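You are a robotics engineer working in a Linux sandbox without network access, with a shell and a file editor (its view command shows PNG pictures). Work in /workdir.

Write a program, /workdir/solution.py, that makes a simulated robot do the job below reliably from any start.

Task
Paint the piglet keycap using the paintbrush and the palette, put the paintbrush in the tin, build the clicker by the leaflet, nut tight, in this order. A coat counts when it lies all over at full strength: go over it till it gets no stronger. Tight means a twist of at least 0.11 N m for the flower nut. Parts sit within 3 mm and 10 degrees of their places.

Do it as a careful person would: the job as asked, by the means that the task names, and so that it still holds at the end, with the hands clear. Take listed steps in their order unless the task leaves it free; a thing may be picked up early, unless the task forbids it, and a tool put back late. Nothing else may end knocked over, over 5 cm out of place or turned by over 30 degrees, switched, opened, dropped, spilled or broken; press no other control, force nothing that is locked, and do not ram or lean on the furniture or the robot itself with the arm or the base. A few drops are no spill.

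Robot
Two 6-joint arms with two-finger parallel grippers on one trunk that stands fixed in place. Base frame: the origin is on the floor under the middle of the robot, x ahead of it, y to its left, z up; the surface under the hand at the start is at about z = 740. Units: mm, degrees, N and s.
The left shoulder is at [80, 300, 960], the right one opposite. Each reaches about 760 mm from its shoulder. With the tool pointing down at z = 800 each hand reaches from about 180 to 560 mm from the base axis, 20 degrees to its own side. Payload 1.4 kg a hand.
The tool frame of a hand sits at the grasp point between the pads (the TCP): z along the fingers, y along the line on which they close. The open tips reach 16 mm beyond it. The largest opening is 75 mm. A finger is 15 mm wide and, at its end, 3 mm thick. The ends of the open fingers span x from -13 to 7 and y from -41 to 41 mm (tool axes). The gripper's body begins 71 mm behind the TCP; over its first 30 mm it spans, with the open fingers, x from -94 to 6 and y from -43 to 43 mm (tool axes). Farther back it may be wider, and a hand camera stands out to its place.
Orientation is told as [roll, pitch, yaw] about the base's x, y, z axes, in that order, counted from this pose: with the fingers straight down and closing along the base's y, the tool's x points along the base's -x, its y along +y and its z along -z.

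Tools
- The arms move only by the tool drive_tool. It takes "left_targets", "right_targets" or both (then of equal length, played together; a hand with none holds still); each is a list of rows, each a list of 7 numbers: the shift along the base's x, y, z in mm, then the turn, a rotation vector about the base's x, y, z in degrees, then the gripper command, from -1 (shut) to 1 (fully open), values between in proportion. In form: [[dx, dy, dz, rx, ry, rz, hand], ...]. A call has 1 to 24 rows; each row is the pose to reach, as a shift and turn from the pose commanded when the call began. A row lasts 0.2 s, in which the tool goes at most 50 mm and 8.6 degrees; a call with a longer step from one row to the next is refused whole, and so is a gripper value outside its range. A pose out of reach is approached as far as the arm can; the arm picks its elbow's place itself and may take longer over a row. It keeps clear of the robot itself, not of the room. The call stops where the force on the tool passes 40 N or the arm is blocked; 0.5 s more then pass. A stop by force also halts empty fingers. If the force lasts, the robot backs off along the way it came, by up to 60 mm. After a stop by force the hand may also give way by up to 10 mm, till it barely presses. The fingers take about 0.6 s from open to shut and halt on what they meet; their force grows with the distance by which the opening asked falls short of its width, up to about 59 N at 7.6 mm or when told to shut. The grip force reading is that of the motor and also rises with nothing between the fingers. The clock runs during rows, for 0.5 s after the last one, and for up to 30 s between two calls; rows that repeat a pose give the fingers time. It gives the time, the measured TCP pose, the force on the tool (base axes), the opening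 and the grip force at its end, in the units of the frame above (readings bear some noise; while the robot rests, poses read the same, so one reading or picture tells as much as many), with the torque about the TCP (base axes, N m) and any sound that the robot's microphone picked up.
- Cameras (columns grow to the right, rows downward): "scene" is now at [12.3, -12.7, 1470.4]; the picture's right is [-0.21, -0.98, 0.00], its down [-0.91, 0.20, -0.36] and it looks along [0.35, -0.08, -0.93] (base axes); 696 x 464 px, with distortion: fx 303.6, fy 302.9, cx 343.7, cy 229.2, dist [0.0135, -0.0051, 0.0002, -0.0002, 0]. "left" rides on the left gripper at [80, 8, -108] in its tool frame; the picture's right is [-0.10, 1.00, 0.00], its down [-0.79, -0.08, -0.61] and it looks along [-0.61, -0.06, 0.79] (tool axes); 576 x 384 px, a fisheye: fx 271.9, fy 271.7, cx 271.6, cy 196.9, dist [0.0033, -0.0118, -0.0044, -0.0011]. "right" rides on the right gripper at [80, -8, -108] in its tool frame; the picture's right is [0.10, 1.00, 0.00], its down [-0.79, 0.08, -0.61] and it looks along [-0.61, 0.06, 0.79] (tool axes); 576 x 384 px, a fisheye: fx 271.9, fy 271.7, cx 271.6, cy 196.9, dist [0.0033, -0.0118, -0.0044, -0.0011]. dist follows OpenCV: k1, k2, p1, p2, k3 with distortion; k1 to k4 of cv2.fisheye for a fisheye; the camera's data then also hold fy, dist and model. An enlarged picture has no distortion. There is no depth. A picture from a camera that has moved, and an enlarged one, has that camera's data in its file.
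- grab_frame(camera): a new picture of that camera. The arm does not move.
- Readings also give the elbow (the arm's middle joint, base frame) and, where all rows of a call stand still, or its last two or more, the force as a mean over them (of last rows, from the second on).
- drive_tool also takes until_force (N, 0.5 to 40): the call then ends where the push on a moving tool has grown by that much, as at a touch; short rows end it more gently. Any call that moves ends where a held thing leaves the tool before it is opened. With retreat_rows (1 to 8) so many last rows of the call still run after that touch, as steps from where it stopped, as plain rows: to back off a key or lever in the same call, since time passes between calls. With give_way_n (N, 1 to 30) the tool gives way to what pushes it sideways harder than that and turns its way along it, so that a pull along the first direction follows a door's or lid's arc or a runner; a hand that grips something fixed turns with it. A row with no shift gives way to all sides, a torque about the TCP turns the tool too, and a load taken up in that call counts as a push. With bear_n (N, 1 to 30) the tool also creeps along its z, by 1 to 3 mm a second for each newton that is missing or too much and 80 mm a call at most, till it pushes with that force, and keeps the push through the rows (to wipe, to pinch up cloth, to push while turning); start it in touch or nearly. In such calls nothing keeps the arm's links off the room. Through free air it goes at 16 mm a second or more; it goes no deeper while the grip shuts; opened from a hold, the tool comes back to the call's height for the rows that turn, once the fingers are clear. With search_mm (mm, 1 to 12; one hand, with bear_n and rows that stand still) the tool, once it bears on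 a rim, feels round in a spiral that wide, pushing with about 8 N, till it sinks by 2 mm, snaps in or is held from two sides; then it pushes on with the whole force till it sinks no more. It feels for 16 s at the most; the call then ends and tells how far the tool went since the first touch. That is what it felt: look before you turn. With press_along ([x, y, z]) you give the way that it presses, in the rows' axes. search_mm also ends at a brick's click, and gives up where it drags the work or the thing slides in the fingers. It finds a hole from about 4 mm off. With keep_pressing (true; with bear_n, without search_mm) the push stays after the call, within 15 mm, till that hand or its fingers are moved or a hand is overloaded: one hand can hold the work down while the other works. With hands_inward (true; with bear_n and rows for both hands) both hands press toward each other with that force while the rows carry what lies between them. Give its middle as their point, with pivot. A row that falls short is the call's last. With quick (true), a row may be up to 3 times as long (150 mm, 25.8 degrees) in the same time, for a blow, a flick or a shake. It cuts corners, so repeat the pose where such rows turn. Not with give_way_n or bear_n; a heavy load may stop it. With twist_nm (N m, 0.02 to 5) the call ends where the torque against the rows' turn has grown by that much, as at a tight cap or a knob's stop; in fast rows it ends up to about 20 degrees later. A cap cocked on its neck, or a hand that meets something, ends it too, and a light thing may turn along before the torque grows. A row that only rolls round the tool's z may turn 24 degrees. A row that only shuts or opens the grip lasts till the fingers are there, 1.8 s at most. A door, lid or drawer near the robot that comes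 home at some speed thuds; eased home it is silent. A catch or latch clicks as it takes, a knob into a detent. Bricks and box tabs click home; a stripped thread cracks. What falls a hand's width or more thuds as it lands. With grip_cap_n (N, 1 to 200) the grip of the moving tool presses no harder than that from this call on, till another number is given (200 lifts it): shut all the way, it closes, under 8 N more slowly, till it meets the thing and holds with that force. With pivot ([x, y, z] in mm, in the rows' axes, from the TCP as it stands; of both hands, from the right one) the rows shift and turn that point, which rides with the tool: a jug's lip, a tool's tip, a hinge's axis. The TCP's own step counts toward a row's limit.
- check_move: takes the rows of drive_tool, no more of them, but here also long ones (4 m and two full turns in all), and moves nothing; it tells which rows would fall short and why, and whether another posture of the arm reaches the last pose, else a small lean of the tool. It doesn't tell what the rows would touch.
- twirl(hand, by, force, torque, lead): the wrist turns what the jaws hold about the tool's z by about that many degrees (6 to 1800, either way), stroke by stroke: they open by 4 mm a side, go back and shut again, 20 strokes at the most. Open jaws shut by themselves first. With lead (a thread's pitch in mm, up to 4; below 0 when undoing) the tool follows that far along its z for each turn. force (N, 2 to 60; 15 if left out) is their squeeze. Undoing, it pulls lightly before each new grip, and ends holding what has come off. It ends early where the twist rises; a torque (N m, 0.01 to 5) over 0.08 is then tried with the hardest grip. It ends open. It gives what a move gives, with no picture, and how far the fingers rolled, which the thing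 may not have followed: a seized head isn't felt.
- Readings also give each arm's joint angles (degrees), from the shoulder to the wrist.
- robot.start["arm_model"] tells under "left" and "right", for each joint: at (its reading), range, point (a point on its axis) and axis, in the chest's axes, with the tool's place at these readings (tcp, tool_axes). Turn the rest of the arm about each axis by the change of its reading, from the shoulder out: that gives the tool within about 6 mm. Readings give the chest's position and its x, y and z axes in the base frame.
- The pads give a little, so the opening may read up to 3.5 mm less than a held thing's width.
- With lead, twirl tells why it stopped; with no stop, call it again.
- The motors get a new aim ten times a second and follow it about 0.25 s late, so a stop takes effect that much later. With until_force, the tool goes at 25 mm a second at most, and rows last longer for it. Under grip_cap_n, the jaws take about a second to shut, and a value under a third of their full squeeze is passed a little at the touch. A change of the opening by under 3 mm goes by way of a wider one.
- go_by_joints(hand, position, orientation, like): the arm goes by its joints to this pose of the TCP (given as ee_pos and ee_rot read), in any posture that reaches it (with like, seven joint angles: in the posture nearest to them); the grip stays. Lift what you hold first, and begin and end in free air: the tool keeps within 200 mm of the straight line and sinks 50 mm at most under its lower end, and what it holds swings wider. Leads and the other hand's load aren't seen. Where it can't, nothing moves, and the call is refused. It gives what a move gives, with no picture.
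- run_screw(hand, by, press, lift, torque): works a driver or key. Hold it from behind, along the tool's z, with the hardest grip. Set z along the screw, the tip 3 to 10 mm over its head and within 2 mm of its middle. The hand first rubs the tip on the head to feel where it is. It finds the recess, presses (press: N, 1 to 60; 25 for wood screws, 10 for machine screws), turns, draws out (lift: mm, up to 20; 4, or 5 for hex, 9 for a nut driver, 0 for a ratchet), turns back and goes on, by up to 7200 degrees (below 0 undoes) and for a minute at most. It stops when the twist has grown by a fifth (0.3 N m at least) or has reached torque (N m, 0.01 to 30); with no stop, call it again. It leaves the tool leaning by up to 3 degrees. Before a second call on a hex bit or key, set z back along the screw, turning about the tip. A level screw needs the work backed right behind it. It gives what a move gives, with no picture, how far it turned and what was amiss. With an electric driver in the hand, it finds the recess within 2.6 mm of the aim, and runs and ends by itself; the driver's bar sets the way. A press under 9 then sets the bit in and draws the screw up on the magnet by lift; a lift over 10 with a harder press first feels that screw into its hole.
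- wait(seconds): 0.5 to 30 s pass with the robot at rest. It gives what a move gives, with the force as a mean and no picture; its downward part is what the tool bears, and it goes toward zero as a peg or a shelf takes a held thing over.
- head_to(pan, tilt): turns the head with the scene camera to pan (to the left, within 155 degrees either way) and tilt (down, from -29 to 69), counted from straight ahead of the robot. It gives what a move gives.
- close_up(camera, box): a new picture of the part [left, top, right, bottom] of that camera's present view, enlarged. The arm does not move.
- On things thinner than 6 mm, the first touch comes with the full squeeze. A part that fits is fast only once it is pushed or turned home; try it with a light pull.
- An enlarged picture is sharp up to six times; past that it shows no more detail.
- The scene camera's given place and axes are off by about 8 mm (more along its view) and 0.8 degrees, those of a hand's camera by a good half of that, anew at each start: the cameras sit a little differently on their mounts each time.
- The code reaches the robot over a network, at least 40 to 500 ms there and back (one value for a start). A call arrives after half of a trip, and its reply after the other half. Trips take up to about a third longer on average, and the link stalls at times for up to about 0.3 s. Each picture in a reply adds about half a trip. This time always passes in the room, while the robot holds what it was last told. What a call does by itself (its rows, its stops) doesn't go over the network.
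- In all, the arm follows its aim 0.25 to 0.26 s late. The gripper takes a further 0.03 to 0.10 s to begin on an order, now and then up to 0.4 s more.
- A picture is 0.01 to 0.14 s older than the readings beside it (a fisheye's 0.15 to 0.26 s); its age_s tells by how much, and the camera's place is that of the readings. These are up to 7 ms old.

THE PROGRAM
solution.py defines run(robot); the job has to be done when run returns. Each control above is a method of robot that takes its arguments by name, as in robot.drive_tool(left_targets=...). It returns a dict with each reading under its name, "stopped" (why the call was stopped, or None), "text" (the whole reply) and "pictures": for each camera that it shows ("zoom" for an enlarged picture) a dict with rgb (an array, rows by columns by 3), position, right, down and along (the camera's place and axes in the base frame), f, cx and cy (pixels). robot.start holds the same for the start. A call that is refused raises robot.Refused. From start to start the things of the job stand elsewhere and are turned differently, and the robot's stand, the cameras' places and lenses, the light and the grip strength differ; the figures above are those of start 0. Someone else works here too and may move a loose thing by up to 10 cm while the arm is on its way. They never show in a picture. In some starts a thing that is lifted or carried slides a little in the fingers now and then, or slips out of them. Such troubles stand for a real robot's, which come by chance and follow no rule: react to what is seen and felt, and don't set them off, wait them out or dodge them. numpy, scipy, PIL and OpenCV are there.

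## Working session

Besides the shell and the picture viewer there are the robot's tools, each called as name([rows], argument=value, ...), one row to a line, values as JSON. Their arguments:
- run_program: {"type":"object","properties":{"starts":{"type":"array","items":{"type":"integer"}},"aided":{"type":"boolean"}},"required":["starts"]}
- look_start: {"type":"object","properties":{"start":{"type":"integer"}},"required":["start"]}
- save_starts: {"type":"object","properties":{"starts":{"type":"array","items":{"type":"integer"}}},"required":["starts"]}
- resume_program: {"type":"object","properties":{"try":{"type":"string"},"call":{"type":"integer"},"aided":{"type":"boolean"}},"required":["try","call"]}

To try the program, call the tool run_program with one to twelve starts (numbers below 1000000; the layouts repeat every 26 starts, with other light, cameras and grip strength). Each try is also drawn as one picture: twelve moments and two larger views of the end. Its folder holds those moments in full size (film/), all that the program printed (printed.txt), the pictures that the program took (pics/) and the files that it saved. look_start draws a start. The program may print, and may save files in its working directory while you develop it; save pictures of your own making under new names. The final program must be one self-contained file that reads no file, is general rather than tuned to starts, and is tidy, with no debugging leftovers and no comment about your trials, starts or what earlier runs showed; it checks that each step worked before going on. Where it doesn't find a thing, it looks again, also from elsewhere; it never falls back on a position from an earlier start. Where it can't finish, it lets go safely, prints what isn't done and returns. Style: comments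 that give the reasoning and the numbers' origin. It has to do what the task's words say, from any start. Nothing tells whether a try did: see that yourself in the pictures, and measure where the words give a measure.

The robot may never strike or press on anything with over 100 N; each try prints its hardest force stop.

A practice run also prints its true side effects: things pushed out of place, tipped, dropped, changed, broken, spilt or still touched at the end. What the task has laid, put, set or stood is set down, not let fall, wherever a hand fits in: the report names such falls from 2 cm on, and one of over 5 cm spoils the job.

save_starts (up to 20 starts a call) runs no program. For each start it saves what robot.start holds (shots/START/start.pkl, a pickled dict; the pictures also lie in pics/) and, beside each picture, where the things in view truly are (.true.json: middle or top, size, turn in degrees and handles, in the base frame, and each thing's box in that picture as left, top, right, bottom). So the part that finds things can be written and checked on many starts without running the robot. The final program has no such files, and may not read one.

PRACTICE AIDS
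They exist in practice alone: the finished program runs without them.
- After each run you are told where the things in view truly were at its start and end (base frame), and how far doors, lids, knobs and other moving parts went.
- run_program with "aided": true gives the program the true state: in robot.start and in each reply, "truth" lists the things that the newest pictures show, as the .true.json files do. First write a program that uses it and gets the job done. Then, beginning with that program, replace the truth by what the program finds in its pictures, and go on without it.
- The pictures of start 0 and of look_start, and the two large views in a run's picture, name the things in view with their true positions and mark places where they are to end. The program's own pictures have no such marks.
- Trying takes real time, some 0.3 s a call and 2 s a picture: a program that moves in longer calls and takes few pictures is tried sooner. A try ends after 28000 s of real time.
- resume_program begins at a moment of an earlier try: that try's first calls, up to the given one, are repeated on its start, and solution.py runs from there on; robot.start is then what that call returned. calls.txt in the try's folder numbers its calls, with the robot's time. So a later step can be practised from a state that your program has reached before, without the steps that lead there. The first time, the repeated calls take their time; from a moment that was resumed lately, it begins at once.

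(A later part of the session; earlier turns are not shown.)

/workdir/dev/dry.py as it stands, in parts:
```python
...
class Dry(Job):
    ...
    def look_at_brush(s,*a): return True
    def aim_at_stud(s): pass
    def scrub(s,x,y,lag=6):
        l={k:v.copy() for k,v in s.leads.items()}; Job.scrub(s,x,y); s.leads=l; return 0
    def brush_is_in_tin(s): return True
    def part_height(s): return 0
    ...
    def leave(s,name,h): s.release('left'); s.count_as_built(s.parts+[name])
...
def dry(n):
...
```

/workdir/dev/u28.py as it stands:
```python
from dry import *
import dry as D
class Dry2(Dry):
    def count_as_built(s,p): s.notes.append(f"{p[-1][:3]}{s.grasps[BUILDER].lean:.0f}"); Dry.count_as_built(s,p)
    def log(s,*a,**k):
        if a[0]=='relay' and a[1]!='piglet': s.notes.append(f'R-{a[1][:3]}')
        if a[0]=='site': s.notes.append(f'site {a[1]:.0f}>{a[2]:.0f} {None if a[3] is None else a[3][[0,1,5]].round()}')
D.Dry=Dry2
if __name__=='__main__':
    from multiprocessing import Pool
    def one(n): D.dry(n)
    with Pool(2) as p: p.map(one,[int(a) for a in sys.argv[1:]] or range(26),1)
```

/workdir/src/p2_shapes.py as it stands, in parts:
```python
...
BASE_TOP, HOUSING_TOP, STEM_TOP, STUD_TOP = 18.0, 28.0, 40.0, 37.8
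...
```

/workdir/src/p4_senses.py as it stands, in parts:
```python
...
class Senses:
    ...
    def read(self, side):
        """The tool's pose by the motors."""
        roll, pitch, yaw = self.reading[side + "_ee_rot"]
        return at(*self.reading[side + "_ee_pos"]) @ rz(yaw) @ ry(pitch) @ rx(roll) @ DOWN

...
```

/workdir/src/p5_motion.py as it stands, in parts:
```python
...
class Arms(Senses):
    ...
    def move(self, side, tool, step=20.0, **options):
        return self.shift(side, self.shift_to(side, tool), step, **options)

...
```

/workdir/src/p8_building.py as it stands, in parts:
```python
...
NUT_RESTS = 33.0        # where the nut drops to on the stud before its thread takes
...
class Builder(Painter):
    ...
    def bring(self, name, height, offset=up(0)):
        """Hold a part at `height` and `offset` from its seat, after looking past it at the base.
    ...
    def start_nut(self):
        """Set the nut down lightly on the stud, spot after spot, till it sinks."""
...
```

```bash
cd /workdir; cat src/header.txt; cat src/p8_building.py src/p9_job.py
```

```text
The left hand shows the piglet's four walls in turn to its own camera while the right hand paints
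them. Then the brush goes into the tin, and the clicker is built as the leaflet shows: cover, nut,
hen, cow, panda, piglet.

The arms are soft, their readings are degrees off, and force is barely felt. So the work goes by
sight: each thing's outline is fitted in the camera of the hand that is about to handle it, and so
is the thing in the fingers. Each step checks its result, and after trouble it is taken up again
from what is then seen.


# ---------------------------------------------------------------------------------------------
# Building the clicker. The left hand, on whose side the parts lie, puts them on.
# ---------------------------------------------------------------------------------------------

BUILDER = "left"
NUT_GRASP = Grasp(25.5, 9, 6.5)     # high on the nut, so that the fingertips never rub on the cover
# The other hand takes the base at its far end and leans away from the stud.
STEADYING = [Grasp(48, 12, 6, -85, yaw, lean * way) for yaw, way in ((0, -1), (180, 1))
             for lean in (0, 15, 30)]
NUT_RESTS = 33.0        # where the nut drops to on the stud before its thread takes
# The nut goes down by 5.7 mm in six turns. Over the last 200 degrees its twist grows to 0.2 N m,
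# and then it stops dead. The task asks for 0.11; the joints' friction may feign as much.
NUT_TRAVEL, TIGHT = 5.7, 0.25
# The nut's bore takes the stud from 0.8 mm off at most, and the aim is not much better. So it is
# tried at the aim and on rings round it: the first finds the stud within 1.4 mm, both within 2.4.
# Before these comes a spot well aside, to feel how high the stud's top is.
NUT_SPOTS = [apply(rz(360 * step / count), (radius, 0, 0))
             for radius, count in ((3.5, 1), (0, 1), (1.1, 5), (2.0, 10)) for step in range(count)]
# Where another part is aimed, try after try. A miss is mostly mended by a fresh look; if not, its
# distance from the camera is most likely misjudged, and that is along the base.
AIMS = np.array([(0, 0, 0), (0, 0, 0), (-1, 0, 0), (1, 0, 0), (0, 1, 0), (0, -1, 0), (-2, 0, 0),
                 (2, 0, 0)])


def clicker_kind(parts):
    return Kind(base_shape(parts), (215, 48, 48), [(211, 44, 0, ["yellow", "wood", "green"])],
                range(0, 180, 4), EITHER_WAY, share=KINDS["base"].share)


def over_nut(nut, yaw):
    """The tool's pose that grips the nut, however that is turned."""
    return at(*nut[:3, 3]) @ rz(yaw) @ NUT_GRASP.pose()


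class Builder(Painter):

    def __init__(self, robot):
        super().__init__(robot)
        self.parts = []         # what is on the base
        self.nut_start = None   # the nut's height before it was first turned
        self.nut_turns = 0.0
        self.nut_has_missed = False

    def count_as_built(self, parts):
        self.parts = parts
        self.kinds["base"] = clicker_kind(parts) if parts else KINDS["base"]

    def seat_scores(self, name, base):
        """The grasps with which a part can be put on the base."""
        # The more the hand leans back, the worse its camera judges distances along the base, and
        # beyond 30 degrees it comes down on the switches. Leaning the other way, the nut hides
        # the stud, and the fingers' sloping backs meet the next cap. They shut across the base.
        keys = [(BUILDER, grasp) for grasp in GRASPS[name]
                if -30 <= grasp.lean <= (30 if name == "cover" else 0)
                and (name not in CAPS or grasp.yaw % 180 == 0)]
        scores = {key: score - (key[1].lean / 14) ** 2 for key, score
                  in self.grasp_scores(name, base @ SEATS[name], keys, ("base",)).items()}
        if name != "nut":
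            return scores
        # The nut may go on turned any way.
        return {(BUILDER, other): score for (_, grasp), score
                in sorted(scores.items(), key=lambda item: item[1])
                for other in GRASPS[name] if other.lean == grasp.lean}

    def nut_plan(self, base):
        """How the nut is best turned: a score, the hand, the tool's yaws at the start and end of
        a stroke, and the grasp by which the other hand steadies the base."""
        stud, best = at(*apply(base, SEATS["nut"][:3, 3])), (-np.inf, None, 0, 0, None)
        holds = self.grasp_scores("base", base, itertools.product(SIDE, STEADYING))
        for (helper, grasp), score in sorted(holds.items(), key=lambda item: -item[1]):
            if score + 4 < best[0]:
                break
            side = other_side(helper)
            room = self.room(side, NUT_GRASP.opening, ("base", "nut"), alone=True)
            room.other_arm = whole_arm(helper, inverse(helper, base @ grasp.pose()), grasp.width)
            yaws = inverse(side, stud @ DOWN)[0] + np.arange(100, -101, -10)
            free = [room.ease(stud @ rz(yaw) @ NUT_GRASP.pose()) > 6 for yaw in yaws]
            run = max(([yaw for yaw, _ in run] for is_free, run in itertools.groupby(
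                zip(yaws, free), key=lambda pair: pair[1]) if is_free), key=len, default=[0])
            sweep = min(run[0] - run[-1], 160)      # as much as one call can turn
            middle = (run[0] + run[-1]) / 2
            if sweep >= 40:
                best = max(best, (min(score + 4, (sweep - 60) / 5), side, middle + sweep / 2,
                                  middle - sweep / 2, grasp), key=lambda plan: plan[0])
        return best

    def site_score(self, base, least=-np.inf):
        """How well the rest of the clicker can be built at `base`, if better than `least`."""
        score = np.inf
        for name in ("hen", "piglet", "cover", "nut"):
            if score > least:
                score = min(score, max(self.seat_scores(name, base).values(), default=-np.inf))
        return min(score, self.nut_plan(base)[0]) if score > least else score

    def site_base(self):
        """Move the base if the hands have too little room or reach to build on it where it is."""
        if "base" in self.lifts:
            here, stay = self.ways_to_take("base"), self.site_score(self.place("base")) + 4
        else:
            here, stay = {(side, self.grasps[side]): 0 for side in self.loads}, -np.inf
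        if self.parts:      # the cover hides the housings
            here = {key: score for key, score in here.items() if key[1].tip < BASE_TOP}
        best, top = (stay, None, None), max(here.values(), default=0)
        spots = self.free_spots("base", (360, 70), range(0, 360, 15), 20)
        for spot in itertools.islice(spots, 900):
            if best[0] >= 8:
                break
            score = self.site_score(spot, best[0])
            if score > best[0]:
                there = self.grasp_scores("base", spot)
                carry = best_shared(here, there)[0] - top
                score = min(score, max(carry, 3))      # a relay is worse than any fair site
                if score > best[0] and there:
                    best = score, spot, there
        self.log("site", stay, best[0], None if best[1] is None else to_six(best[1]))  #D
        _, spot, there = best
        if spot is not None:
            self.put_down(self.fetch("base", {key: score for key, score in there.items()
                                              if not self.parts or key[1].tip < BASE_TOP}), spot)

    def seat(self, name, height):
        """A part's place on the base, raised to `height` above the base's underside."""
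        return self.place("base") @ up(height - SEATS[name][2, 3]) @ SEATS[name]

    def bring(self, name, height, offset=up(0)):
        """Hold a part at `height` and `offset` from its seat, after looking past it at the base.

        Gives the tool's pose as a function of the part's height.
        """
        def tool(height, aside=0):
            return self.carrying(BUILDER, self.seat(name, height) @ at(0, aside, 0) @ offset)

        self.locate("base")
        if self.site_score(self.place("base")) == -np.inf:
            for side in list(self.loads):
                self.put_aside(side)
            self.site_base()
        self.fetch(name, self.seat_scores(name, self.place("base")))
        if name == "nut":
            seat = self.seat(name, height)
            offset = inv(seat) @ self.easiest(
                BUILDER, [(abs(inverse(BUILDER, self.carrying(BUILDER, seat @ rz(yaw)))[5]) / 20,
                           seat @ rz(yaw)) for yaw in range(0, 360, 15)], ("base",))
        # The cover hides the base from straight above.
        room = self.room(BUILDER, None, ("base",), (name, self.hold(BUILDER)), alone=True)
        asides = [aside for aside in (45, -45) if name == "cover"
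                  and room.ease(tool(height + 14, aside)) > 0]
        # The nut hides the stud's top from less than 30 mm above it.
        near = height + (28 if name == "nut" else 7)
        for aside in asides or (0,):
            self.approach(BUILDER, tool(near + 7, aside))
            self.confirm(BUILDER, "base")
        self.move(BUILDER, tool(near))
        self.look_in_hand(BUILDER)
        if name != "cover":
            self.confirm(BUILDER, "base")
        if name == "nut":
            self.aim_at_stud()
        self.settle(BUILDER, tool(height), 0.6)
        self.log("hover", name, gap(self.seat(name, 0), self.load_pose(BUILDER)), truth=(name, "base"))  #D
        return tool

    def tries(self, name, height, step):
        """Bring a part over its seat, and after each miss lift it and bring it anew."""
        drift = np.zeros(3)     # the soft arm comes down beside its aim, much alike each time
        for spot in step * AIMS:
            yield self.bring(name, height, at(*(spot - drift)))
            drift[:2] += 0.6 * (gap(self.seat(name, 0), self.load_pose(BUILDER))[:2] - spot[:2])
            self.rise(BUILDER, 50, 5.0)
        self.doubt_base()

    def doubt_base(self):
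        """After many misses, have the whole base looked at afresh from the head."""
        self.note_place("base", self.place("base"))
        self.lost.add("base")

    def part_height(self):
        """How high the part in the hand is above the base's underside."""
        self.look_in_hand(BUILDER)
        self.log("height", gap(self.seat(self.loads[BUILDER][0], 0), self.load_pose(BUILDER)), truth=(self.loads[BUILDER][0], "base"))  #D
        return self.load_pose(BUILDER)[2, 3] - TABLE_Z

    def find_part(self, side, name, guess):
        """The pose of a part that should be near `guess` on the base, or None."""
        kind, guess = self.kinds[name], inv(self.camera(side)) @ guess
        view = self.picture(side, apply(guess, kind.corners()), 12)
        turns = kind.others if name == "nut" else [rz(0)]
        fit = max((Fit(view, kind.shape, guess @ turned, (4, 4, 4, 1, 1, 20), 4,
                       self.screens(side, False)) for turned in turns), key=lambda fit: fit.share)
        self.log("part", side, name, f"{fit.share:.2f} {fit.count}", gap(guess, fit.pose), fit=fit, truth=(name, "base"))  #D
        return self.camera(side, view) @ fit.pose if fit.share >= 0.45 else None

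    def leave(self, name, height):
        """Let go of a part, and see that it stays on its seat at `height`."""
        self.count_as_built(self.parts + [name])
        self.release(BUILDER)
        for _ in range(3):
            pose = self.find_part(BUILDER, name, self.seat(name, height))
            if pose is not None and norm(gap(self.seat(name, height), pose)[:3]) < 5:
                return
            self.rise(BUILDER, 20)
            self.look_at(BUILDER, "base")
        self.count_as_built(self.parts[:-1])
        raise Trouble(f"the {name} has not stayed on its seat")

    def fit_part(self, name):
        if name in self.parts:      # the last try came to grief only after it had let go
            return
        if name == "cover":
            self.fit_cover()
        elif name == "nut":
            self.start_nut()
        else:
            self.fit_cap(name)

    def fit_cover(self):
        # Its hole takes the stud from about 1.5 mm off.
        for tool in self.tries("cover", STEM_TOP + 3, 1.6):
            self.move(BUILDER, tool(BASE_TOP - 2), 2.5, until_force=30)
            height = self.part_height()
            if BASE_TOP + 4 < height < HOUSING_TOP - 1:     # the soft arm has stopped short
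                self.move(BUILDER, tool(BASE_TOP - 4), 2.5, until_force=30)
                height = self.part_height()
            if height <= BASE_TOP + 4:
                self.leave("cover", BASE_TOP)
                return
            self.log("cover has caught")  #D
        raise Trouble("the cover catches on the stud or the switches")

    def aim_at_stud(self):
        """Shift the base's place to where its stud is seen; its outline may be 2 mm out."""
        guess = inv(self.camera(BUILDER)) @ self.place("base")
        view = self.picture(BUILDER, apply(guess, STUD.points()), 10)
        guess = inv(self.camera(BUILDER, view)) @ self.place("base")
        fit = max((Fit(view, STUD, guess @ at(x, y, 0), (2, 2, 0.01, 0.01, 0.01, 0.01), 1.5,
                       self.screens(BUILDER)) for x in (-1.5, 1.5) for y in (-1.5, 1.5)),
                  key=lambda fit: fit.count)
        self.log("stud", f"{fit.share:.2f} {fit.count}", gap(guess, fit.pose)[:2], fit=fit)  #D
        if fit.share >= 0.6 and fit.count >= 15:
            self.note_place("base", self.camera(BUILDER, view) @ fit.pose, 0.0, (3, 3, 2))

    def start_nut(self):
        """Set the nut down lightly on the stud, spot after spot, till it sinks."""
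        tool = self.bring("nut", STUD_TOP + 4)
        sent, down = tool(STUD_TOP + 4), np.linspace(STUD_TOP + 4, NUT_RESTS - 3, 10)
        drift = np.zeros(3)     # how far the soft arm comes down beside its aim
        tops = []               # the heights at which it has stood on the stud's top
        for spot in NUT_SPOTS if self.nut_has_missed else NUT_SPOTS[:7]:    # first a fresh look
            high, aside = sent[2, 3] - tool(0)[2, 3], at(*(spot - drift))
            tools = [aside @ tool(height) for height in np.r_[np.arange(high, down[0], -3), down,
                                                              down[-1]]]
            self.trace(BUILDER, [sent] + tools)
            self.log("peck", aside[:2, 3], self.load_pose(BUILDER)[:3, 3] - self.seat("nut", 0)[:3, 3])  #D
            # Heights may be 2 mm out, but all alike. Let go of too soon, the nut would topple.
            sunk = np.median(tops or [-np.inf]) - (STUD_TOP - NUT_RESTS) / 2
            tops.append(self.load_pose(BUILDER)[2, 3] - TABLE_Z)
            if tops[-1] < sunk and self.part_height() < sunk:
                self.leave("nut", NUT_RESTS)
                return
            drift[:2] += 0.5 * (self.load_pose(BUILDER) - self.seat("nut", 0))[:2, 3] - spot[:2] / 2
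            sent = aside @ tool(STUD_TOP + 14)
            self.trace(BUILDER, [tools[-1], aside @ tool(STUD_TOP + 5), sent])
        if self.nut_has_missed:
            self.doubt_base()
        self.nut_has_missed = True
        raise Trouble("the nut has missed the stud")

    def tighten_nut(self):
        """Turn the nut down stroke by stroke while the other hand holds the base."""
        self.locate("base")
        if self.nut_plan(self.place("base"))[1] is None:
            self.site_base()
        _, side, first, last, grasp = self.nut_plan(self.place("base"))
        if side is None:
            raise Trouble("the hands have no room to turn the nut")
        self.log("nut plan", side, first, last, tuple(grasp))  #D
        self.park(side)
        self.grip(other_side(side), "base", grasp)
        self.open_to(side, NUT_GRASP.opening)
        self.travel(side, over_nut(self.seat("nut", NUT_RESTS + 28), first))
        self.confirm(side, "base")
        nut, stops = self.seat("nut", NUT_RESTS - NUT_TRAVEL / 2), 0
        for stroke in range(int(10 * 360 / (first - last))):
            nut = self.find_part(side, "nut", nut)
            if nut is None:
                raise Trouble("the nut is not on its stud")
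            if stroke == 0:
                self.settle(side, up(14) @ over_nut(nut, first))
            self.nut_start = self.nut_start or nut[2, 3]
            left = NUT_TRAVEL - self.nut_start + nut[2, 3]
            # A stop takes effect 0.25 s late, and against the dead stop the twist grows by
            # 0.17 N m a degree. So the last turn or two go slowly.
            pace = 8 if left > 1.6 and self.nut_turns < 5 else 2
            stopped, turned = self.turn_nut(side, nut, first, last, pace)
            self.nut_turns += turned / 360
            stops = stops + 1 if stopped else 0
            self.log("stroke", stroke, left, stopped, turned)  #D
            if stops > 1 and turned < 20:       # it goes no farther from a fresh grip either
                if left > 2.5 and self.nut_turns < 4.5:
                    raise Trouble("the nut has jammed on its way down")
                self.rise(side, 45)
                self.open_to(other_side(side), grasp.opening)
                self.rise(other_side(side), 60)
                self.state.loosen("base", (3, 3, 2))    # both soft arms have given way with it
                return
            back = np.linspace(first - turned, first, int(turned / 8) + 2)
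            self.trace(side, [over_nut(nut, yaw) for yaw in np.r_[back, first]])
        raise Trouble("the nut does not come tight")

    def turn_nut(self, side, nut, first, last, pace):
        """One stroke at `pace` degrees a row; whether the twist stopped it, and how far it went."""
        for _ in range(3):      # the joints may jump past their aim as they come unstuck
            self.move(side, over_nut(nut, first), 4.0)
            if norm(self.shift_to(side, over_nut(nut, first))[:3]) < 6:
                break
        else:
            raise Trouble("a finger has caught on the nut")
        self.open_to(side, SHUT)
        # Sent 3 mm low, the hand bears on the nut just enough for the thread to take.
        tools = [up(-3 * (yaw < first)) @ over_nut(nut, yaw)
                 for yaw in np.linspace(first, last, int((first - last) / pace) + 1)]
        for row in range(0, len(tools) - 1, 24):
            stopped = self.trace(side, tools[row:row + 25], twist_nm=TIGHT)
            if abs(self.width(side) - NUT_GRASP.width) > 4:
                raise Trouble("the fingers have slipped off the nut")
            if stopped:
                break
        turned = gap(tools[0], self.tool(side))[5]
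        self.open_to(side, NUT_GRASP.opening)
        return bool(stopped), np.clip(turned, 0, first - last)

    def fit_cap(self, name):
        """Press a cap on to its stem till it clicks; the switch gives way by 3 mm under it."""
        hover = STEM_TOP + 5
        # The socket takes the stem from 2 mm off.
        for count, tool in enumerate(self.tries(name, hover, 2.7)):
            low = CAP_SEAT - (24 if count else 16)      # the arm gives way by about 2 mm a newton
            down = [tool(height) for height in np.r_[np.linspace(hover, low, 16), low, low]]
            back = [tool(height) for height in np.linspace(low, CAP_SEAT, 6)]
            stopped = self.trace(BUILDER, down, until_force=30)     # the click itself may stop it
            self.log("height", gap(self.seat(name, 0), self.load_pose(BUILDER)))  #D
            self.log("pressed", name, "snap" in self.reading["text"], 0)  #D
            if "snap" in self.reading["text"]:
                del self.loads[BUILDER]
                self.count_as_built(self.parts + [name])
                if not stopped:         # a stop has taken the push off already
                    self.trace(BUILDER, back)
                self.release(BUILDER)
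                return
        raise Trouble(f"the {name} does not click on")


# ---------------------------------------------------------------------------------------------
# The job
# ---------------------------------------------------------------------------------------------

TRIES = 8


class Job(Builder):

    def steps(self):
        yield "look over the table", self.survey
        for side in SIDE:
            yield f"calibrate the {side} arm", functools.partial(self.calibrate, side)
        for count in ("first", "second", "third", "fourth"):
            yield f"paint the piglet's {count} wall", self.paint_wall
        yield "put the brush in the tin", self.put_brush_away
        yield "lay the piglet down", self.empty_hands
        yield "make room to build", self.site_base
        yield "put the cover on", functools.partial(self.fit_part, "cover")
        yield "put the nut on", functools.partial(self.fit_part, "nut")
        yield "tighten the nut", self.tighten_nut
        for animal in CAPS:
            yield f"click the {animal} on", functools.partial(self.fit_part, animal)
        yield "take the hands away", self.withdraw

    def empty_hands(self):
        for side in list(self.loads):
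            self.put_aside(side)

    def withdraw(self):
        self.empty_hands()
        for side in SIDE:
            self.park(side)

    def recover(self):
        """Let go of whatever is not being carried, and lift both hands into free air."""
        for side in SIDE:
            if side not in self.loads and self.openings[side] == SHUT:
                self.open_to(side, max(self.width(side) + 18, 43))
            for _ in range(3):      # a hand that was pressing rises less than it is told to
                missing = TABLE_Z + 80 - self.tool(side)[2, 3]
                if missing > 10:
                    # From under the slab's edge it has to come out as it rises.
                    above = inverse(side, up(missing) @ self.read(side))
                    hand = hand_balls(side, self.width(side))
                    outward = np.clip(self.body_margin - body_clearance(side, above, hand), 0, 30)
                    self.shift(side, np.r_[outward, 0, missing, 0, 0, 0], 8.0)

    def attempt(self, task, step):
        """Do a step, and after trouble take it up again from what is then seen and held."""
        for count in range(TRIES):
            try:
                if count:
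                    self.recover()
                self.log("STEP", task)  #D
                step()
                return True
            except Exception as trouble:    # a refused call or a fit that breaks down as well
                print(f"{task}: {trouble}")
                self.log("TROUBLE", task, trouble if isinstance(trouble, Trouble) else "CRASH " + traceback.format_exc())  #D
        return False


def run(robot):
    job = Job(robot)
    steps = list(job.steps())
    while steps and job.attempt(*steps[0]):
        del steps[0]
        job.done(steps)  #D
    if steps:
        job.attempt("let go", job.recover)
        job.attempt("take the hands away", job.withdraw)
        print("Not done:", "; ".join(task for task, _ in steps))
    else:
        print("Done.")
```

```bash
cd /workdir; cat src/p6_handling.py
```

```text
# ---------------------------------------------------------------------------------------------
# Finding, picking up and setting down
# ---------------------------------------------------------------------------------------------

class Grasp(NamedTuple):
    """A way to hold a thing, in its frame: the tool's axis goes through (x, 0, height), and the
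    lowest corner of the 13 mm wide fingertips lies at the height `tip`."""

    width: float
    height: float
    tip: float
    x: float = 0
    yaw: float = 0
    lean: float = 0

    @property
    def opening(self):
        return self.width + 18

    @property
    def drawback(self):
        """In mm of ease. Leaning the tool adds reach, but upright and in the middle is surest."""
        return abs(self.lean) / 5 + abs(self.x) / 20

    @functools.cache
    def pose(self):
        slant = np.radians(self.lean)
        beyond = (self.height - self.tip - 6.5 * abs(np.sin(slant))) / np.cos(slant)
        return (at(self.x, 0, self.height) @ rz(self.yaw) @ ry(self.lean) @ DOWN
                @ at(-0.6, 0, beyond - FINGER[0][0]))


def grasps(width, height, tip, xs=(0,), yaws=(0, 180)):
    return [Grasp(width, height, tip, *way)
            for way in itertools.product(xs, yaws, (0, -15, 15, -30, 30, -42))]


QUARTERS = (0, 90, 180, 270)
GRASPS = {
    # The base is taken by its walls or, where there is no room for that, by a switch's housing.
    "base": grasps(48, 12, 7, (0, -25, 25)) + grasps(15.6, 24, 20, SWITCH_X[1:], QUARTERS),
    "cover": grasps(44, 4.5, 1, (17, -21, 55, -59, 85, -90)),
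    "nut": grasps(25.5, 9, 3, yaws=range(0, 360, 36)),
    "brush": grasps(8.5, BRUSH_RADIUS, 0.8),
    **{animal: grasps(29, 7, 2, yaws=QUARTERS) for animal in CAPS},
}


def best_shared(first, second):
    """The highest sum of two scores for the same hand and grasp, and these."""
    return max(((first[key] + second[key], key) for key in first if key in second),
               default=(-np.inf, None))


@functools.cache
def footprint(length, width):
    return np.vstack([rounded(length, width, 1, 15), (0, 0, 0)]) + (0, 0, 5)


def stretch(side, tool):
    """In mm of ease: a stretched arm jumps farther when its joints come unstuck."""
    return max(0, 90 - inverse(side, tool)[2]) / 5


class Hands(Arms):

    def __init__(self, robot):
        super().__init__(robot)
        self.grasps = {}        # hand: how it took its load
        self.failed = []        # the hands and grasps that have failed on a thing as it lies
        self.table_top = None

    def survey(self):
        """Swing the arms out of the picture and find everything from the head."""
        rows = {side + "_targets": [[*map(float, share * self.shift_to(side, parked(side))), 0.85]
                                    for share in np.minimum(np.arange(1, 13) / 10, 1)]
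                for side in SIDE}
        self.openings = {side: 1.85 * OPEN / 2 for side in SIDE}
        self.call("drive_tool", **rows)
        self.call("head_to", pan=0, tilt=62)
        wide = self.picture("scene")
        self.scene_given = wide.given
        for names in (["base"], ["cover"], ["leaflet"], ["tin"], ["palette"], ["brush"], ["nut"],
                      CAPS):
            self.lost.update(self.look_for("scene", names, wide=wide))
        if self.lifts.get("brush"):
            self.fixtures["rest"] = self.place("brush") @ at(-5, 0, -5), np.array([55, 20, 13.0])
        if "leaflet" in self.lifts:     # it stands at the back of the table, against the wall
            self.fixtures["wall"] = self.place("leaflet") @ at(300, 0, 0), np.array([100, 900, 900])
        self.table_top = self.find_table(wide)

    def find_table(self, wide):
        """The part of the table that is 25 mm or more from its edge, as triangles."""
        rgb, points = wide.plan(inv(self.camera("scene")) @ at(*TABLE_MIDDLE, TABLE_Z),
                                TABLE_HALF, 5)
        inner = cv2.erode((wide.colours(rgb) == "table").astype(np.uint8), np.ones((11, 11)))
        patches = cv2.connectedComponents(inner)[1]
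        largest = np.bincount(patches[inner > 0], minlength=2).argmax()
        things = [apply(self.place(name), self.kinds[name].corners()) for name in self.lifts]
        points = np.vstack([points[patches == largest] + (*TABLE_MIDDLE, 0), *things])
        return Delaunay(cv2.convexHull(points[:, :2].astype(np.float32))[:, 0])

    def vantages(self, side, point, height=110.0):
        """Free poses, best first, from which the hand's camera sees a point past the fingers."""
        room, found = self.room(side, alone=True, table=True), []
        heading = inverse(side, at(*point) @ DOWN)[0]
        for yaw, lean in itertools.product((0, -35, 35, -70, 70), (0, -15, -30)):
            tool = at(*point) @ rz(heading + yaw) @ ry(lean) @ DOWN @ up(-height)
            ease = room.ease(tool)
            if ease > 5:
                found.append((min(ease, 30) + lean / 2 - abs(yaw) / 20, tool))
        return [tool for _, tool in sorted(found, key=lambda entry: -entry[0])]

    def calibrate(self, side):
        """Learn the arm's errors from the large things: they show the table's plane and link the
        hand's camera to the head's."""
        has_fingers = self.find_fingers(side)
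        names = [name for name in ("base", "cover", "palette") if name in self.lifts]
        names.sort(key=lambda name: norm(self.state[name][:2] - arm_root(side)[:2, 3]))
        for name in names[:2]:
            poses = self.vantages(side, self.place(name)[:3, 3], 130)
            if poses:
                other = max(poses, key=lambda tool: norm(gap(poses[0], tool)[3:]))
                for tool in (poses[0], other):
                    self.travel(side, tool)
                    has_fingers = has_fingers or self.find_fingers(side)
                    if self.look_for(side, [name], self.state[name][:2], (170, 170)):
                        self.lost.add(name)
                    else:
                        self.lost.discard(name)
                    for near in names:
                        if near != name and self.in_view(side, near):
                            self.look_at(side, near)
        self.park(side)
        self.log("calibrated", side, self.state[side, "offsets"], self.state[side, "mount"], self.state["scene"])  #D

    def in_view(self, eye, name):
        corners = apply(inv(self.camera(eye)) @ self.place(name), self.kinds[name].corners())
        return self.lenses[eye].shows(self.lenses[eye].project(corners)).mean() > 0.7

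    def locate(self, name):
        """If a thing is lost, search for it from the head, and then from either hand."""
        if name in self.lifts and name not in self.lost:
            return
        for side in SIDE:
            self.park(side)
        missing = self.look_for("scene", [name])
        for y, x in itertools.product((120, -120, 340, -340), (310, 480)):
            side = "left" if y > 0 else "right"
            for tool in self.vantages(side, (x, y, TABLE_Z), 130)[:1] if missing else ():
                self.park(other_side(side))
                self.travel(side, tool)
                missing = self.look_for(side, [name], np.array([x, y]), (170, 170))
        if missing:
            raise Trouble(f"the {name} is nowhere to be seen")
        self.lost.discard(name)

    def confirm(self, side, name):
        """Look at a thing with a hand's camera before acting on its place."""
        before = self.place(name)
        if not self.look_at(side, name) and self.look_for(side, [name], before[:2, 3], (140, 140)):
            self.lost.add(name)
        if name in self.lost or norm(gap(before, self.place(name))) > 15:
            if name in ("base", "cover"):       # from so near, its place may be a switch out
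                self.lost.add(name)
            self.failed.clear()
            raise Trouble(f"the {name} is not where it was")

    def approach(self, side, tool):
        """Travel, after sending the other arm away if it is near."""
        other = other_side(side)
        if norm(self.tool(other)[:2, 3] - tool[:2, 3]) < 350:
            self.park(other)
        self.travel(side, tool)

    def come_down(self, side, name, pose, opening):
        """Lower the tool to a pose in a thing's frame, looking at the thing on the way."""
        def tool(height):
            return up(height) @ self.place(name) @ pose

        close = self.kinds[name].size[2] + 8 - apply(pose, finger_solids(opening)[0])[:, 2].min()
        self.open_to(side, opening)
        self.approach(side, tool(max(close, 50)))
        self.confirm(side, name)
        self.move(side, tool(close), 10.0)
        self.confirm(side, name)
        self.settle(side, tool(close), 1.2)
        self.move(side, tool(0), 4.0)
        self.log("at grasp", side, name, to_six(pose @ DOWN), gap(tool(0), self.tool(side)))  #D

    def grip(self, side, name, grasp):
        self.failed.append((side, grasp))       # till it has worked
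        self.come_down(side, name, grasp.pose(), grasp.opening)
        self.open_to(side, SHUT)
        if abs(self.width(side) - grasp.width + 0.7) > 3:       # the pads give by 0.7 mm
            raise Trouble(f"the {side} hand did not get hold of the {name}")
        self.failed.clear()

    def pick(self, side, name, grasp):
        self.grip(side, name, grasp)
        # The fingers have drawn the thing to their middle and turned it parallel to them.
        spot, hold = (grasp.x, 0, grasp.height), inv(grasp.pose())
        pinched = apply(inv(self.tool(side)) @ self.place(name), spot) * (1, 0, 1)
        hold[:3, 3] += pinched - apply(hold, spot)
        self.loads[side], self.grasps[side] = (name, inv(self.mount(side)) @ hold), grasp
        self.grip_widths[side] = self.width(side)
        del self.lifts[name]
        self.rise(side, 35, 8.0)
        self.leaflet_margin = LEAFLET_MARGIN
        self.look_in_hand(side)

    def look_in_hand(self, side):
        """Measure how the load sits in the fingers, where it may have slid; the picture."""
        name, guess = self.loads[side]
        if name == "brush":
            return self.look_at_brush(side)
        kind, screens = self.kinds[name], self.screens(side, False)
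        view = self.picture(side, apply(guess, kind.corners()), 14)
        spread = np.array([2, 2, 2, 3, 3, 3])
        fit = Fit(view, kind.shape, guess, spread, 3, screens)
        if fit.share < 0.6:
            turns = kind.others if name == "nut" else [turn(inv(self.hold(side))[:3, 1] * angle)
                                                       for angle in (0, -12, 12)]
            slide = inv(self.hold(side))[:3, 0]
            far = [Fit(view, kind.shape, guess @ at(*(x * slide)) @ turned, 3 * spread, 5, screens)
                   for x in (0, -6, 6) for turned in turns]
            best = max(far, key=lambda fit: fit.share)
            if best.share >= max(0.6, fit.share + 0.15):        # else it has just met other edges
                fit = best
        self.log("in hand", side, name, f"{fit.share:.2f} {fit.count}", gap(guess, fit.pose), np.sqrt(np.diag(fit.covariance)), to_six(inv(DOWN) @ self.mount(side) @ fit.pose), fit=fit)  #D
        if fit.share >= 0.5:
            self.loads[side] = name, kind.nearest_alike(fit.pose, guess)
        return view

    def look_at_brush(self, side):
        """The camera faces the brush square on: the ferrule's near end shows how far it has
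        slid, and the far end how far it has swung about the grip. Whether the tuft is wet."""
        def moved(change):
            return guess @ grip @ ry(change[1]) @ at(change[0], 0, 0) @ inv(grip)

        def misses(change):
            """In mm at the brush; what the picture does not show stays as it was."""
            pairs = zip(apply(moved(change), FERRULE), ends)
            return np.hstack([0.05 * change] + [np.cross(mark, unit(end))
                                                for mark, end in pairs if end is not None])

        guess, grip = self.loads[side][1], at(self.grasps[side].x, 0, BRUSH_RADIUS)
        view = self.picture(side, apply(guess, FERRULE), 22)
        ends = ferrule_ends(view, guess)
        self.loads[side] = "brush", moved(least_squares(misses, (0.0, 0.0)).x)
        self.log("brush in hand", gap(guess, self.loads[side][1])[[0, 4]], *ferrule_ends.debug, apply(self.hold(side), (97, 0, 4.4)), view=view)  #D
        return ends[1] is not None

    def is_loose(self, side):
        """Whether the load has slid or turned so far that it had better be taken anew."""
        slip = gap(inv(self.grasps[side].pose()), self.hold(side))
        if self.loads[side][0] == "brush":
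            return abs(slip[0]) > 15 or norm(slip[3:]) > 15
        return slip[2] < -5 or norm(slip[3:5]) > 12

    def carrying(self, side, pose):
        """The tool's pose that puts its load at `pose`."""
        return pose @ inv(self.hold(side))

    def load_pose(self, side):
        return self.tool(side) @ self.hold(side)

    def easiest(self, side, choices, ignore=(), via=up(0)):
        """Of (drawback, pose) choices for a load, the one that the arm comes down to best.

        via: a further pose that the load takes on the way, in the frame of the last.
        """
        room, best = self.room(side, self.grasps[side].opening, ignore, alone=True), (-np.inf, None)
        for drawback, pose in choices:
            tool = self.carrying(side, pose)
            if 20 - drawback > best[0]:
                ease = room.ease(tool, up(30) @ tool, self.carrying(side, pose @ via))
                score = min(ease, 20) - drawback - stretch(side, tool)
                if ease > 0 and score > best[0]:
                    best = score, pose
        if best[1] is None:
            raise Trouble(f"the {side} hand cannot take the {self.loads[side][0]} to its place")
        self.log("easiest", side, best[0], to_six(best[1]))  #D
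        return best[1]

    def release(self, side):
        self.loads.pop(side, None)
        self.open_to(side, self.grasps[side].opening)
        self.rise(side, 35)

    def put_down(self, side, pose):
        name, _ = self.loads[side]
        self.approach(side, self.carrying(side, up(15) @ pose))
        self.look_in_hand(side)
        self.settle(side, self.carrying(side, up(15) @ pose), 3)
        self.move(side, self.carrying(side, up(-1) @ pose), 4.0)
        self.note_place(name, self.load_pose(side), 0.0, (1.5, 1.5, 3))
        self.release(side)
        self.confirm(side, name)

    def put_aside(self, side):
        name, _ = self.loads[side]
        here = self.load_pose(side)
        spots = self.free_spots(name, here[:2, 3], yaw_of(here) + np.r_[0, -45, 45], 25)
        self.put_down(side, self.easiest(side, [(rank / 30, spot) for rank, spot
                                                in enumerate(itertools.islice(spots, 900))]))

    def is_free(self, name, pose, margin, overhang=False):
        """Whether a thing at `pose` would lie on the table with `margin` round it."""
        points = apply(pose, footprint(*self.kinds[name].size[:2]))
        balls = np.c_[points, np.full(len(points), margin)]
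        return (self.table_top.find_simplex(points[-1 if overhang else 0:, :2]).min() >= 0
                and all(box_distances(box, balls).min() > 0 for box in self.boxes((name,))))

    def free_spots(self, name, near, yaws, margin):
        """Free places for a thing, nearest to `near` first."""
        grid = np.mgrid[240:560:20, -360:460:20].reshape(2, -1).T
        spots = (on_table(x, y, yaw) for x, y in grid[norm(grid - near).argsort()] for yaw in yaws)
        return (spot for spot in spots if self.is_free(name, spot, margin))

    def grasp_scores(self, name, pose, keys=None, ignore=()):
        """For each hand and grasp that can hold a thing at `pose`: how well."""
        scores, rooms = {}, {}
        if name == "brush" and self.lifts.get(name):
            ignore = ("rest",)      # the fingers fit between its two forks
        for side, grasp in itertools.product(SIDE, GRASPS[name]) if keys is None else keys:
            if (side, grasp.width) not in rooms:
                rooms[side, grasp.width] = self.room(side, grasp.opening, (name, *ignore),
                                                     alone=True)
            tool = pose @ grasp.pose()
            ease = rooms[side, grasp.width].ease(tool, up(45) @ tool)
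            if ease > 0 and pose[2, 3] + grasp.tip > TABLE_Z:
                scores[side, grasp] = min(ease, 15) - grasp.drawback - stretch(side, tool)
        return scores

    def relay_spot(self, name, here, wanted):
        """Where a thing is best laid so that it can be taken as wanted: score, spot and grasp."""
        keys = [key for scores in (here, wanted) for key in sorted(scores, key=scores.get)[-6:]]
        best = (-np.inf, None, None)
        spots = self.free_spots(name, self.state[name][:2], range(0, 360, 30), 25)
        for spot in itertools.islice(spots, 2500):
            there = {key: min(score + key[1].drawback - 12, 0)
                     for key, score in self.grasp_scores(name, spot, keys).items()}
            (first, key), (second, _) = best_shared(here, there), best_shared(there, wanted)
            if first + second > best[0]:
                best = first + second, spot, key
            if best[0] > max(here.values()) + max(wanted.values()) - 2:
                break
        return best

    def rake_plans(self, name):
        """Ways to slide a thing over the table: a score, the hand, its opening, and the tool's
        first pose and the pull in the thing's frame.

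        A small thing is pinched across whatever corners, a long one drawn from behind.
        """
        kind, place = self.kinds[name], self.place(name)
        for side, yaw, lean in itertools.product(
                sorted(SIDE.keys() - self.loads), QUARTERS if kind.is_long else range(0, 360, 15),
                (-15, -30, -42, -50) if kind.is_long else (42, 30, 0, -30, -42, -50)):
            length, width, height = np.ptp(apply(rz(-yaw), kind.corners()), axis=0)
            behind = length / 2 + 9 + min(height, BASE_TOP) * np.tan(np.radians(-lean))
            opening, x = (min(width / 3, 60), behind) if kind.is_long else (width + 12, 0)
            start = rz(yaw) @ Grasp(0, 5, 2, x, 0, lean).pose()
            room = self.room(side, opening, (name,), alone=True)
            ease = room.ease(place @ start, up(45) @ place @ start)
            for way, bearing in itertools.product((80, 50), (180,) if kind.is_long else
                                                  range(0, 360, 45)) if ease > 0 else ():
                pull = at(*apply(rz(yaw + bearing), (way, 0, 0)))
                if (room.ease(place @ to_pose(to_six(pull) / 2) @ start, place @ pull @ start) > 0
                        and self.is_free(name, place @ pull, 3, overhang=True)):
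                    after = max(self.grasp_scores(name, place @ pull).values(), default=-20)
                    yield min(ease, 10) - abs(lean) / 10 + after, side, opening, start, pull

    def rake(self, name):
        """Draw a thing that no grasp reaches to where one does."""
        plans = list(self.rake_plans(name))
        if not plans:
            # The next try may go nearer to the leaflet, in case that is what is in the way.
            self.leaflet_margin = max(self.leaflet_margin - 5, 2)
            raise Trouble(f"the {name} is out of reach")
        _, side, opening, start, pull = max(plans, key=lambda plan: plan[0])
        self.log("rake", side, name, max(plan[0] for plan in plans), to_six(start))  #D
        self.come_down(side, name, start, opening)
        if not self.kinds[name].is_long:
            self.open_to(side, SHUT)
        self.move(side, self.place(name) @ pull @ start, 5.0)
        self.open_to(side, opening)
        self.shift(side, shift_between(self.place(name) @ pull, self.place(name)) / 10)
        self.rise(side, 45)
        self.note_place(name, self.place(name) @ pull)
        if self.look_for(side, [name], self.state[name][:2], (140, 140)):
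            self.lost.add(name)

    def ways_to_take(self, name, wanted=()):
        """The scores of the free hands' grasps for a thing as it lies."""
        self.locate(name)
        keys = [key for key in {*itertools.product(SIDE, GRASPS[name]), *wanted}
                if key[0] not in self.loads]
        return {key: score - 6 * self.failed.count(key) for key, score
                in self.grasp_scores(name, self.place(name), sorted(keys)).items()}

    def fetch(self, name, wanted):
        """Have a thing in one of the hands and grasps that are scored in `wanted`; the hand.

        If none of them suits the way it lies or is held, it is first laid elsewhere.
        """
        for side in list(self.loads):
            if self.loads[side][0] == name and self.is_loose(side):
                self.put_aside(side)
        held = {(side, self.grasps[side]): 0 for side in self.loads if self.loads[side][0] == name}
        for side, _ in held.keys() & wanted.keys():
            return side
        here = held or self.ways_to_take(name, wanted)
        if not here and name != "brush":
            self.rake(name)
            here = self.ways_to_take(name, wanted)
        if not here or not wanted:
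            raise Trouble(f"the {name} or its place is out of reach")
        score, key = best_shared(here, wanted)
        # The ease that is worth laying a thing down. A brush on the table is hard to take.
        cost = 40 if name == "brush" else 12
        if score < max(here.values()) + max(wanted.values()) - cost:
            other, spot, first = self.relay_spot(name, here, wanted)
            self.log("relay", name, score, other, None if spot is None else to_six(spot), first)  #D
            if other - cost > score:
                if not held:
                    self.pick(first[0], name, first[1])
                self.put_down(first[0], spot)
                _, key = best_shared(self.grasp_scores(name, self.place(name), wanted), wanted)
        if key is None:
            raise Trouble(f"no grasp takes the {name} to its place")
        self.pick(key[0], name, key[1])
        return key[0]
```

```bash
cd /workdir; cat dev/build.py; python3 - <<'E'
import re
p='/workdir/dev/dry.py'
s=open(p).read()
if 'def start_nut' not in s:
    s=s.replace("    def aim_at_stud(s): pass\n","    def aim_at_stud(s): pass\n    def start_nut(s):\n        t=s.bring('nut',STUD_TOP+4); s.move('left',t(NUT_RESTS)); s.leave('nut',NUT_RESTS)\n")
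    open(p,'w').write(s)
E
cat dev/fake.py | head -30; cat dev/lib.py | head -30
```

```text
"""python3 dev/build.py [experiment.py [keep.pkl]] | final | dev"""
import sys,glob,re,base64
src=''.join(open(f).read() for f in sorted(glob.glob('/workdir/src/p*.py')))
try: src=src.replace('HEADER\n',open('/workdir/src/header.txt').read())
except FileNotFoundError: pass
a=sys.argv[1:]
if a and a[0]=='final':
    src=''.join(l for l in src.splitlines(True) if not l.rstrip().endswith('#D'))
else:
    src+=open('/workdir/dev/shim.py').read()
    if a and a[0]=='dev': src+='KEEP_SIGHTS=False\n'
    elif a and a[0]!='full': src+=open(a[0]).read()
    if len(a)>1: src+='\nBLOB=%r\n'%base64.b64encode(open(a[1],'rb').read()).decode()
compile(src,'solution.py','exec')
open('/workdir/solution.py','w').write(src); print(len(src.splitlines()),'lines')
from v import *
import json
from plan import layout
class FR:
    def __init__(s,n): s.start=pickle.load(open(f'/workdir/shots/{n}/start.pkl','rb'))
def fake(n,cls=None,empty=False):
    job=(cls or Builder)(FR(n)); job.log=lambda *a,**k:None; T=layout(n)
    for k in TN:
        if TN[k] in T: job.note_place(k,tpose(T,k),17.6 if k=='brush' else 0)
    job.note_place('leaflet',on_table(*json.load(open('/workdir/dev/leaflets.json'))[str(n)],0))
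    job.fixtures['rest']=job.place('brush')@at(-5,0,-5),np.array([55,20,13.])
    job.table_top=np.vstack([apply(job.place(k),job.kinds[k].corners())[:,:2] for k in job.lifts])
    if empty: job.lifts={}; del job.fixtures['rest']
    return job
import numpy as np, cv2, pickle, time
from scipy.spatial.transform import Rotation as Rot
R0=np.diag([-1.,1,-1])
def rotv(v): return Rot.from_rotvec(np.radians(v)).as_matrix()
def vec(R): return np.degrees(Rot.from_matrix(R).as_rotvec())
def rpy(a): return Rot.from_euler('xyz',a,degrees=True).as_matrix()@R0
def pose(R,p):
    T=np.eye(4);T[:3,:3]=R;T[:3,3]=p;return T
def inv(T): return pose(T[:3,:3].T,-T[:3,:3].T@T[:3,3])
def campose(p):
    R=np.array([p['right'],p['down'],p['along']],float).T
    u,_,v=np.linalg.svd(R); return pose(u@v,p['position'])
def proj(p,X):
    X=np.asarray(X,float); m=p.get('model'); f=p['f']; fy=p.get('fy',f)
    x,y=X[...,0]/X[...,2],X[...,1]/X[...,2]
    if m=='fisheye':
        r=np.hypot(X[...,0],X[...,1])+1e-9; t=np.arctan2(r,X[...,2]); k=p['dist']; t2=t*t
        s=t*(1+t2*(k[0]+t2*(k[1]+t2*(k[2]+t2*k[3]))))/r; x,y=X[...,0]*s,X[...,1]*s
    elif m=='radial':
        k=p['dist']; r2=x*x+y*y; s=1+r2*(k[0]+r2*(k[1]+r2*k[4]))
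        x,y=x*s+2*k[2]*x*y+k[3]*(r2+2*x*x),y*s+k[2]*(r2+2*y*y)+2*k[3]*x*y
    return np.stack([f*x+p['cx']-.5,fy*y+p['cy']-.5],-1)
def tf(T,X): return np.asarray(X,float)@T[:3,:3].T+T[:3,3]
class Dev:
    def __init__(s,robot):
        s.robot=robot; s.r=robot.start; s.log=[]; s.out=open('log.txt','w'); s.shots=[]
        s.grip={'left':1.,'right':1.}; s.truth={}; s.note(robot.start)
    def note(s,r):
        for t in r.get('truth',[]) or []:
            if 'centre' in t: s.truth[t['name']]=t
```

```bash
cd /workdir; cat dev/v.py | head -20; python3 dev/build.py dev; cd dev; time PYTHONPATH=.:$PYTHONPATH OMP_NUM_THREADS=1 timeout 570 python3 u28.py 2>&1 | cut -c1-260
```

```text
import sys,glob,pickle,time,os
sys.path.insert(0,'/workdir/dev')
from sheet import sheet
for f in sorted(glob.glob('/workdir/src/p*.py')): exec(compile(open(f).read(),f,'exec'))
np.set_printoptions(precision=2,suppress=True,linewidth=200)
TN={'base':'clicker base','cover':'clicker cover','nut':'flower nut','brush':'paintbrush','tin':'tin','palette':'palette','leaflet':'leaflet',**{a:a+' keycap' for a in CAPS}}
def tpose(truth,n):
    t=truth[TN[n]]; T=on_table(*t['centre'][:2],t['yaw']+(90 if n in('brush','leaflet') else 0))
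    return T@at(-96,0,0) if n=='leaflet' else T
def draw(fit,sc=1):
    v=fit.view; im=cv2.resize(np.clip(v.rgb,0,255).astype(np.uint8)[:,:,::-1],None,fx=sc,fy=sc,interpolation=cv2.INTER_CUBIC)
    if hasattr(fit,'debug'):
        P,E,m=fit.debug
        for u,r in zip(v.project(apply(fit.pose,P)),m):
            cv2.circle(im,(int(((u[0]+.5)*sc-.5)*16),int(((u[1]+.5)*sc-.5)*16)),14,(0,255,0) if abs(r)<1 else (255,0,255),-1,cv2.LINE_AA,4)
    return im
def fitdims(V,mk,d,free,spread,its=5,reach=1.0):
    d=dict(d)
    for it in range(its):
        A=np.eye(len(free))*.3;B=np.zeros(len(free)); sh=mk(d); alt=[mk({**d,k:d[k]+.02}) for k in free]; out=[]
2483 lines
0 OK 316 2916 11s site -inf>9 [340. 100.  60.] | cov0 | nut0 | hen0 | cow0 | R-pan | pan0 | pig0
1 OK 331 3055 15s site -inf>8 [300. -20. 120.] | cov0 | nut0 | hen-15 | R-cow | cow-15 | R-pan | pan0 | pig0
2 OK 313 2917 10s site -inf>9 [360.   0.  45.] | cov0 | nut0 | hen0 | cow-15 | pan0 | pig0
3 OK 300 2696 18s site -inf>3 [ 400.  -60. -120.] | cov0 | nut-30 | hen0 | cow-15 | pan-15 | pig0
4 OK 284 2675 20s site 4>9 [320. 120.  60.] | cov0 | nut0 | hen0 | cow0 | pan-15 | pig0
5 OK 306 2869 12s site -inf>9 [380.  20.  60.] | cov0 | nut0 | hen0 | R-cow | cow0 | pan0 | pig0
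7 OK 328 3027 13s site 2>9 [400.  20.  60.] | cov-15 | nut0 | R-hen | hen0 | cow-15 | R-pan | pan0 | pig0
8 OK 315 2888 10s site 2>8 [360.  80.  90.] | cov0 | nut0 | R-hen | hen0 | cow-15 | R-pan | pan0 | pig0
9 OK 311 2846 12s site 5>9 [400.  60. -75.] | cov-15 | nut0 | R-hen | hen0 | cow0 | R-pan | pan0 | pig-15
6 OK 352 3177 50s site -inf>3 [440. 220.  30.] | R-bas | R-cov | cov0 | nut0 | R-hen | hen0 | R-cow | cow0 | pan0 | pig0
10 OK 316 2857 18s site -inf>9 [240.   0. -90.] | cov0 | nut0 | hen0 | cow0 | R-pan | pan0 | pig0
11 OK 311 2918 12s site -inf>9 [380.  20.  45.] | cov0 | nut0 | hen0 | cow-15 | pan0 | pig0
12 OK 299 2833 13s site -inf>9 [360. -20.  45.] | cov0 | nut0 | hen0 | cow-15 | pan0 | pig0
13 OK 318 2855 12s site -inf>9 [400.  60. -75.] | cov0 | nut0 | hen0 | R-cow | cow0 | pan0 | pig-15
14 OK 310 2769 9s site -inf>8 [360.  80. 120.] | cov0 | nut0 | hen0 | R-cow | cow0 | pan0 | pig0
16 OK 294 2761 8s site 13>13 None | cov0 | nut0 | R-hen | hen0 | cow-15 | pan0 | pig0
15 OK 314 2996 14s site -inf>8 [420.  60.  60.] | cov0 | nut0 | hen0 | cow-15 | pan0 | pig0
18 OK 313 2885 11s site 13>13 None | cov0 | nut0 | R-hen | hen0 | R-cow | cow0 | R-pan | pan0 | pig0
17 OK 292 2792 18s site 3>9 [380.  40.  45.] | cov-15 | nut0 | hen0 | cow-30 | pan-15 | pig0
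19 OK 294 2739 10s site 5>9 [ 420.   60. -105.] | cov0 | nut0 | hen0 | cow0 | pan0 | pig-30
20 OK 310 2845 9s site -inf>9 [320.  80.  75.] | cov0 | nut0 | R-hen | hen0 | R-cow | cow0 | pan0 | pig0
21 OK 290 2767 7s site -inf>9 [360.  80.  75.] | cov0 | nut0 | hen0 | cow0 | pan0 | pig0
22 OK 303 2864 15s site 0>9 [380.  20.  60.] | cov0 | nut0 | hen0 | R-cow | cow0 | pan0 | pig0
23 OK 311 2869 41s site -inf>3 [320. 220.  75.] | R-bas | cov0 | nut0 | hen0 | R-cow | cow-15 | pan0 | pig0
24 OK 318 2957 31s site -inf>9 [400.  20.  60.] | R-cov | cov0 | nut0 | hen0 | R-cow | cow0 | pan0 | pig0
25 OK 320 2951 20s site -inf>9 [320.  20.  60.] | cov0 | nut0 | R-hen | hen0 | cow0 | R-pan | pan0 | pig0
real	3m38.611s
user	6m54.852s
sys	0m0.306s
```

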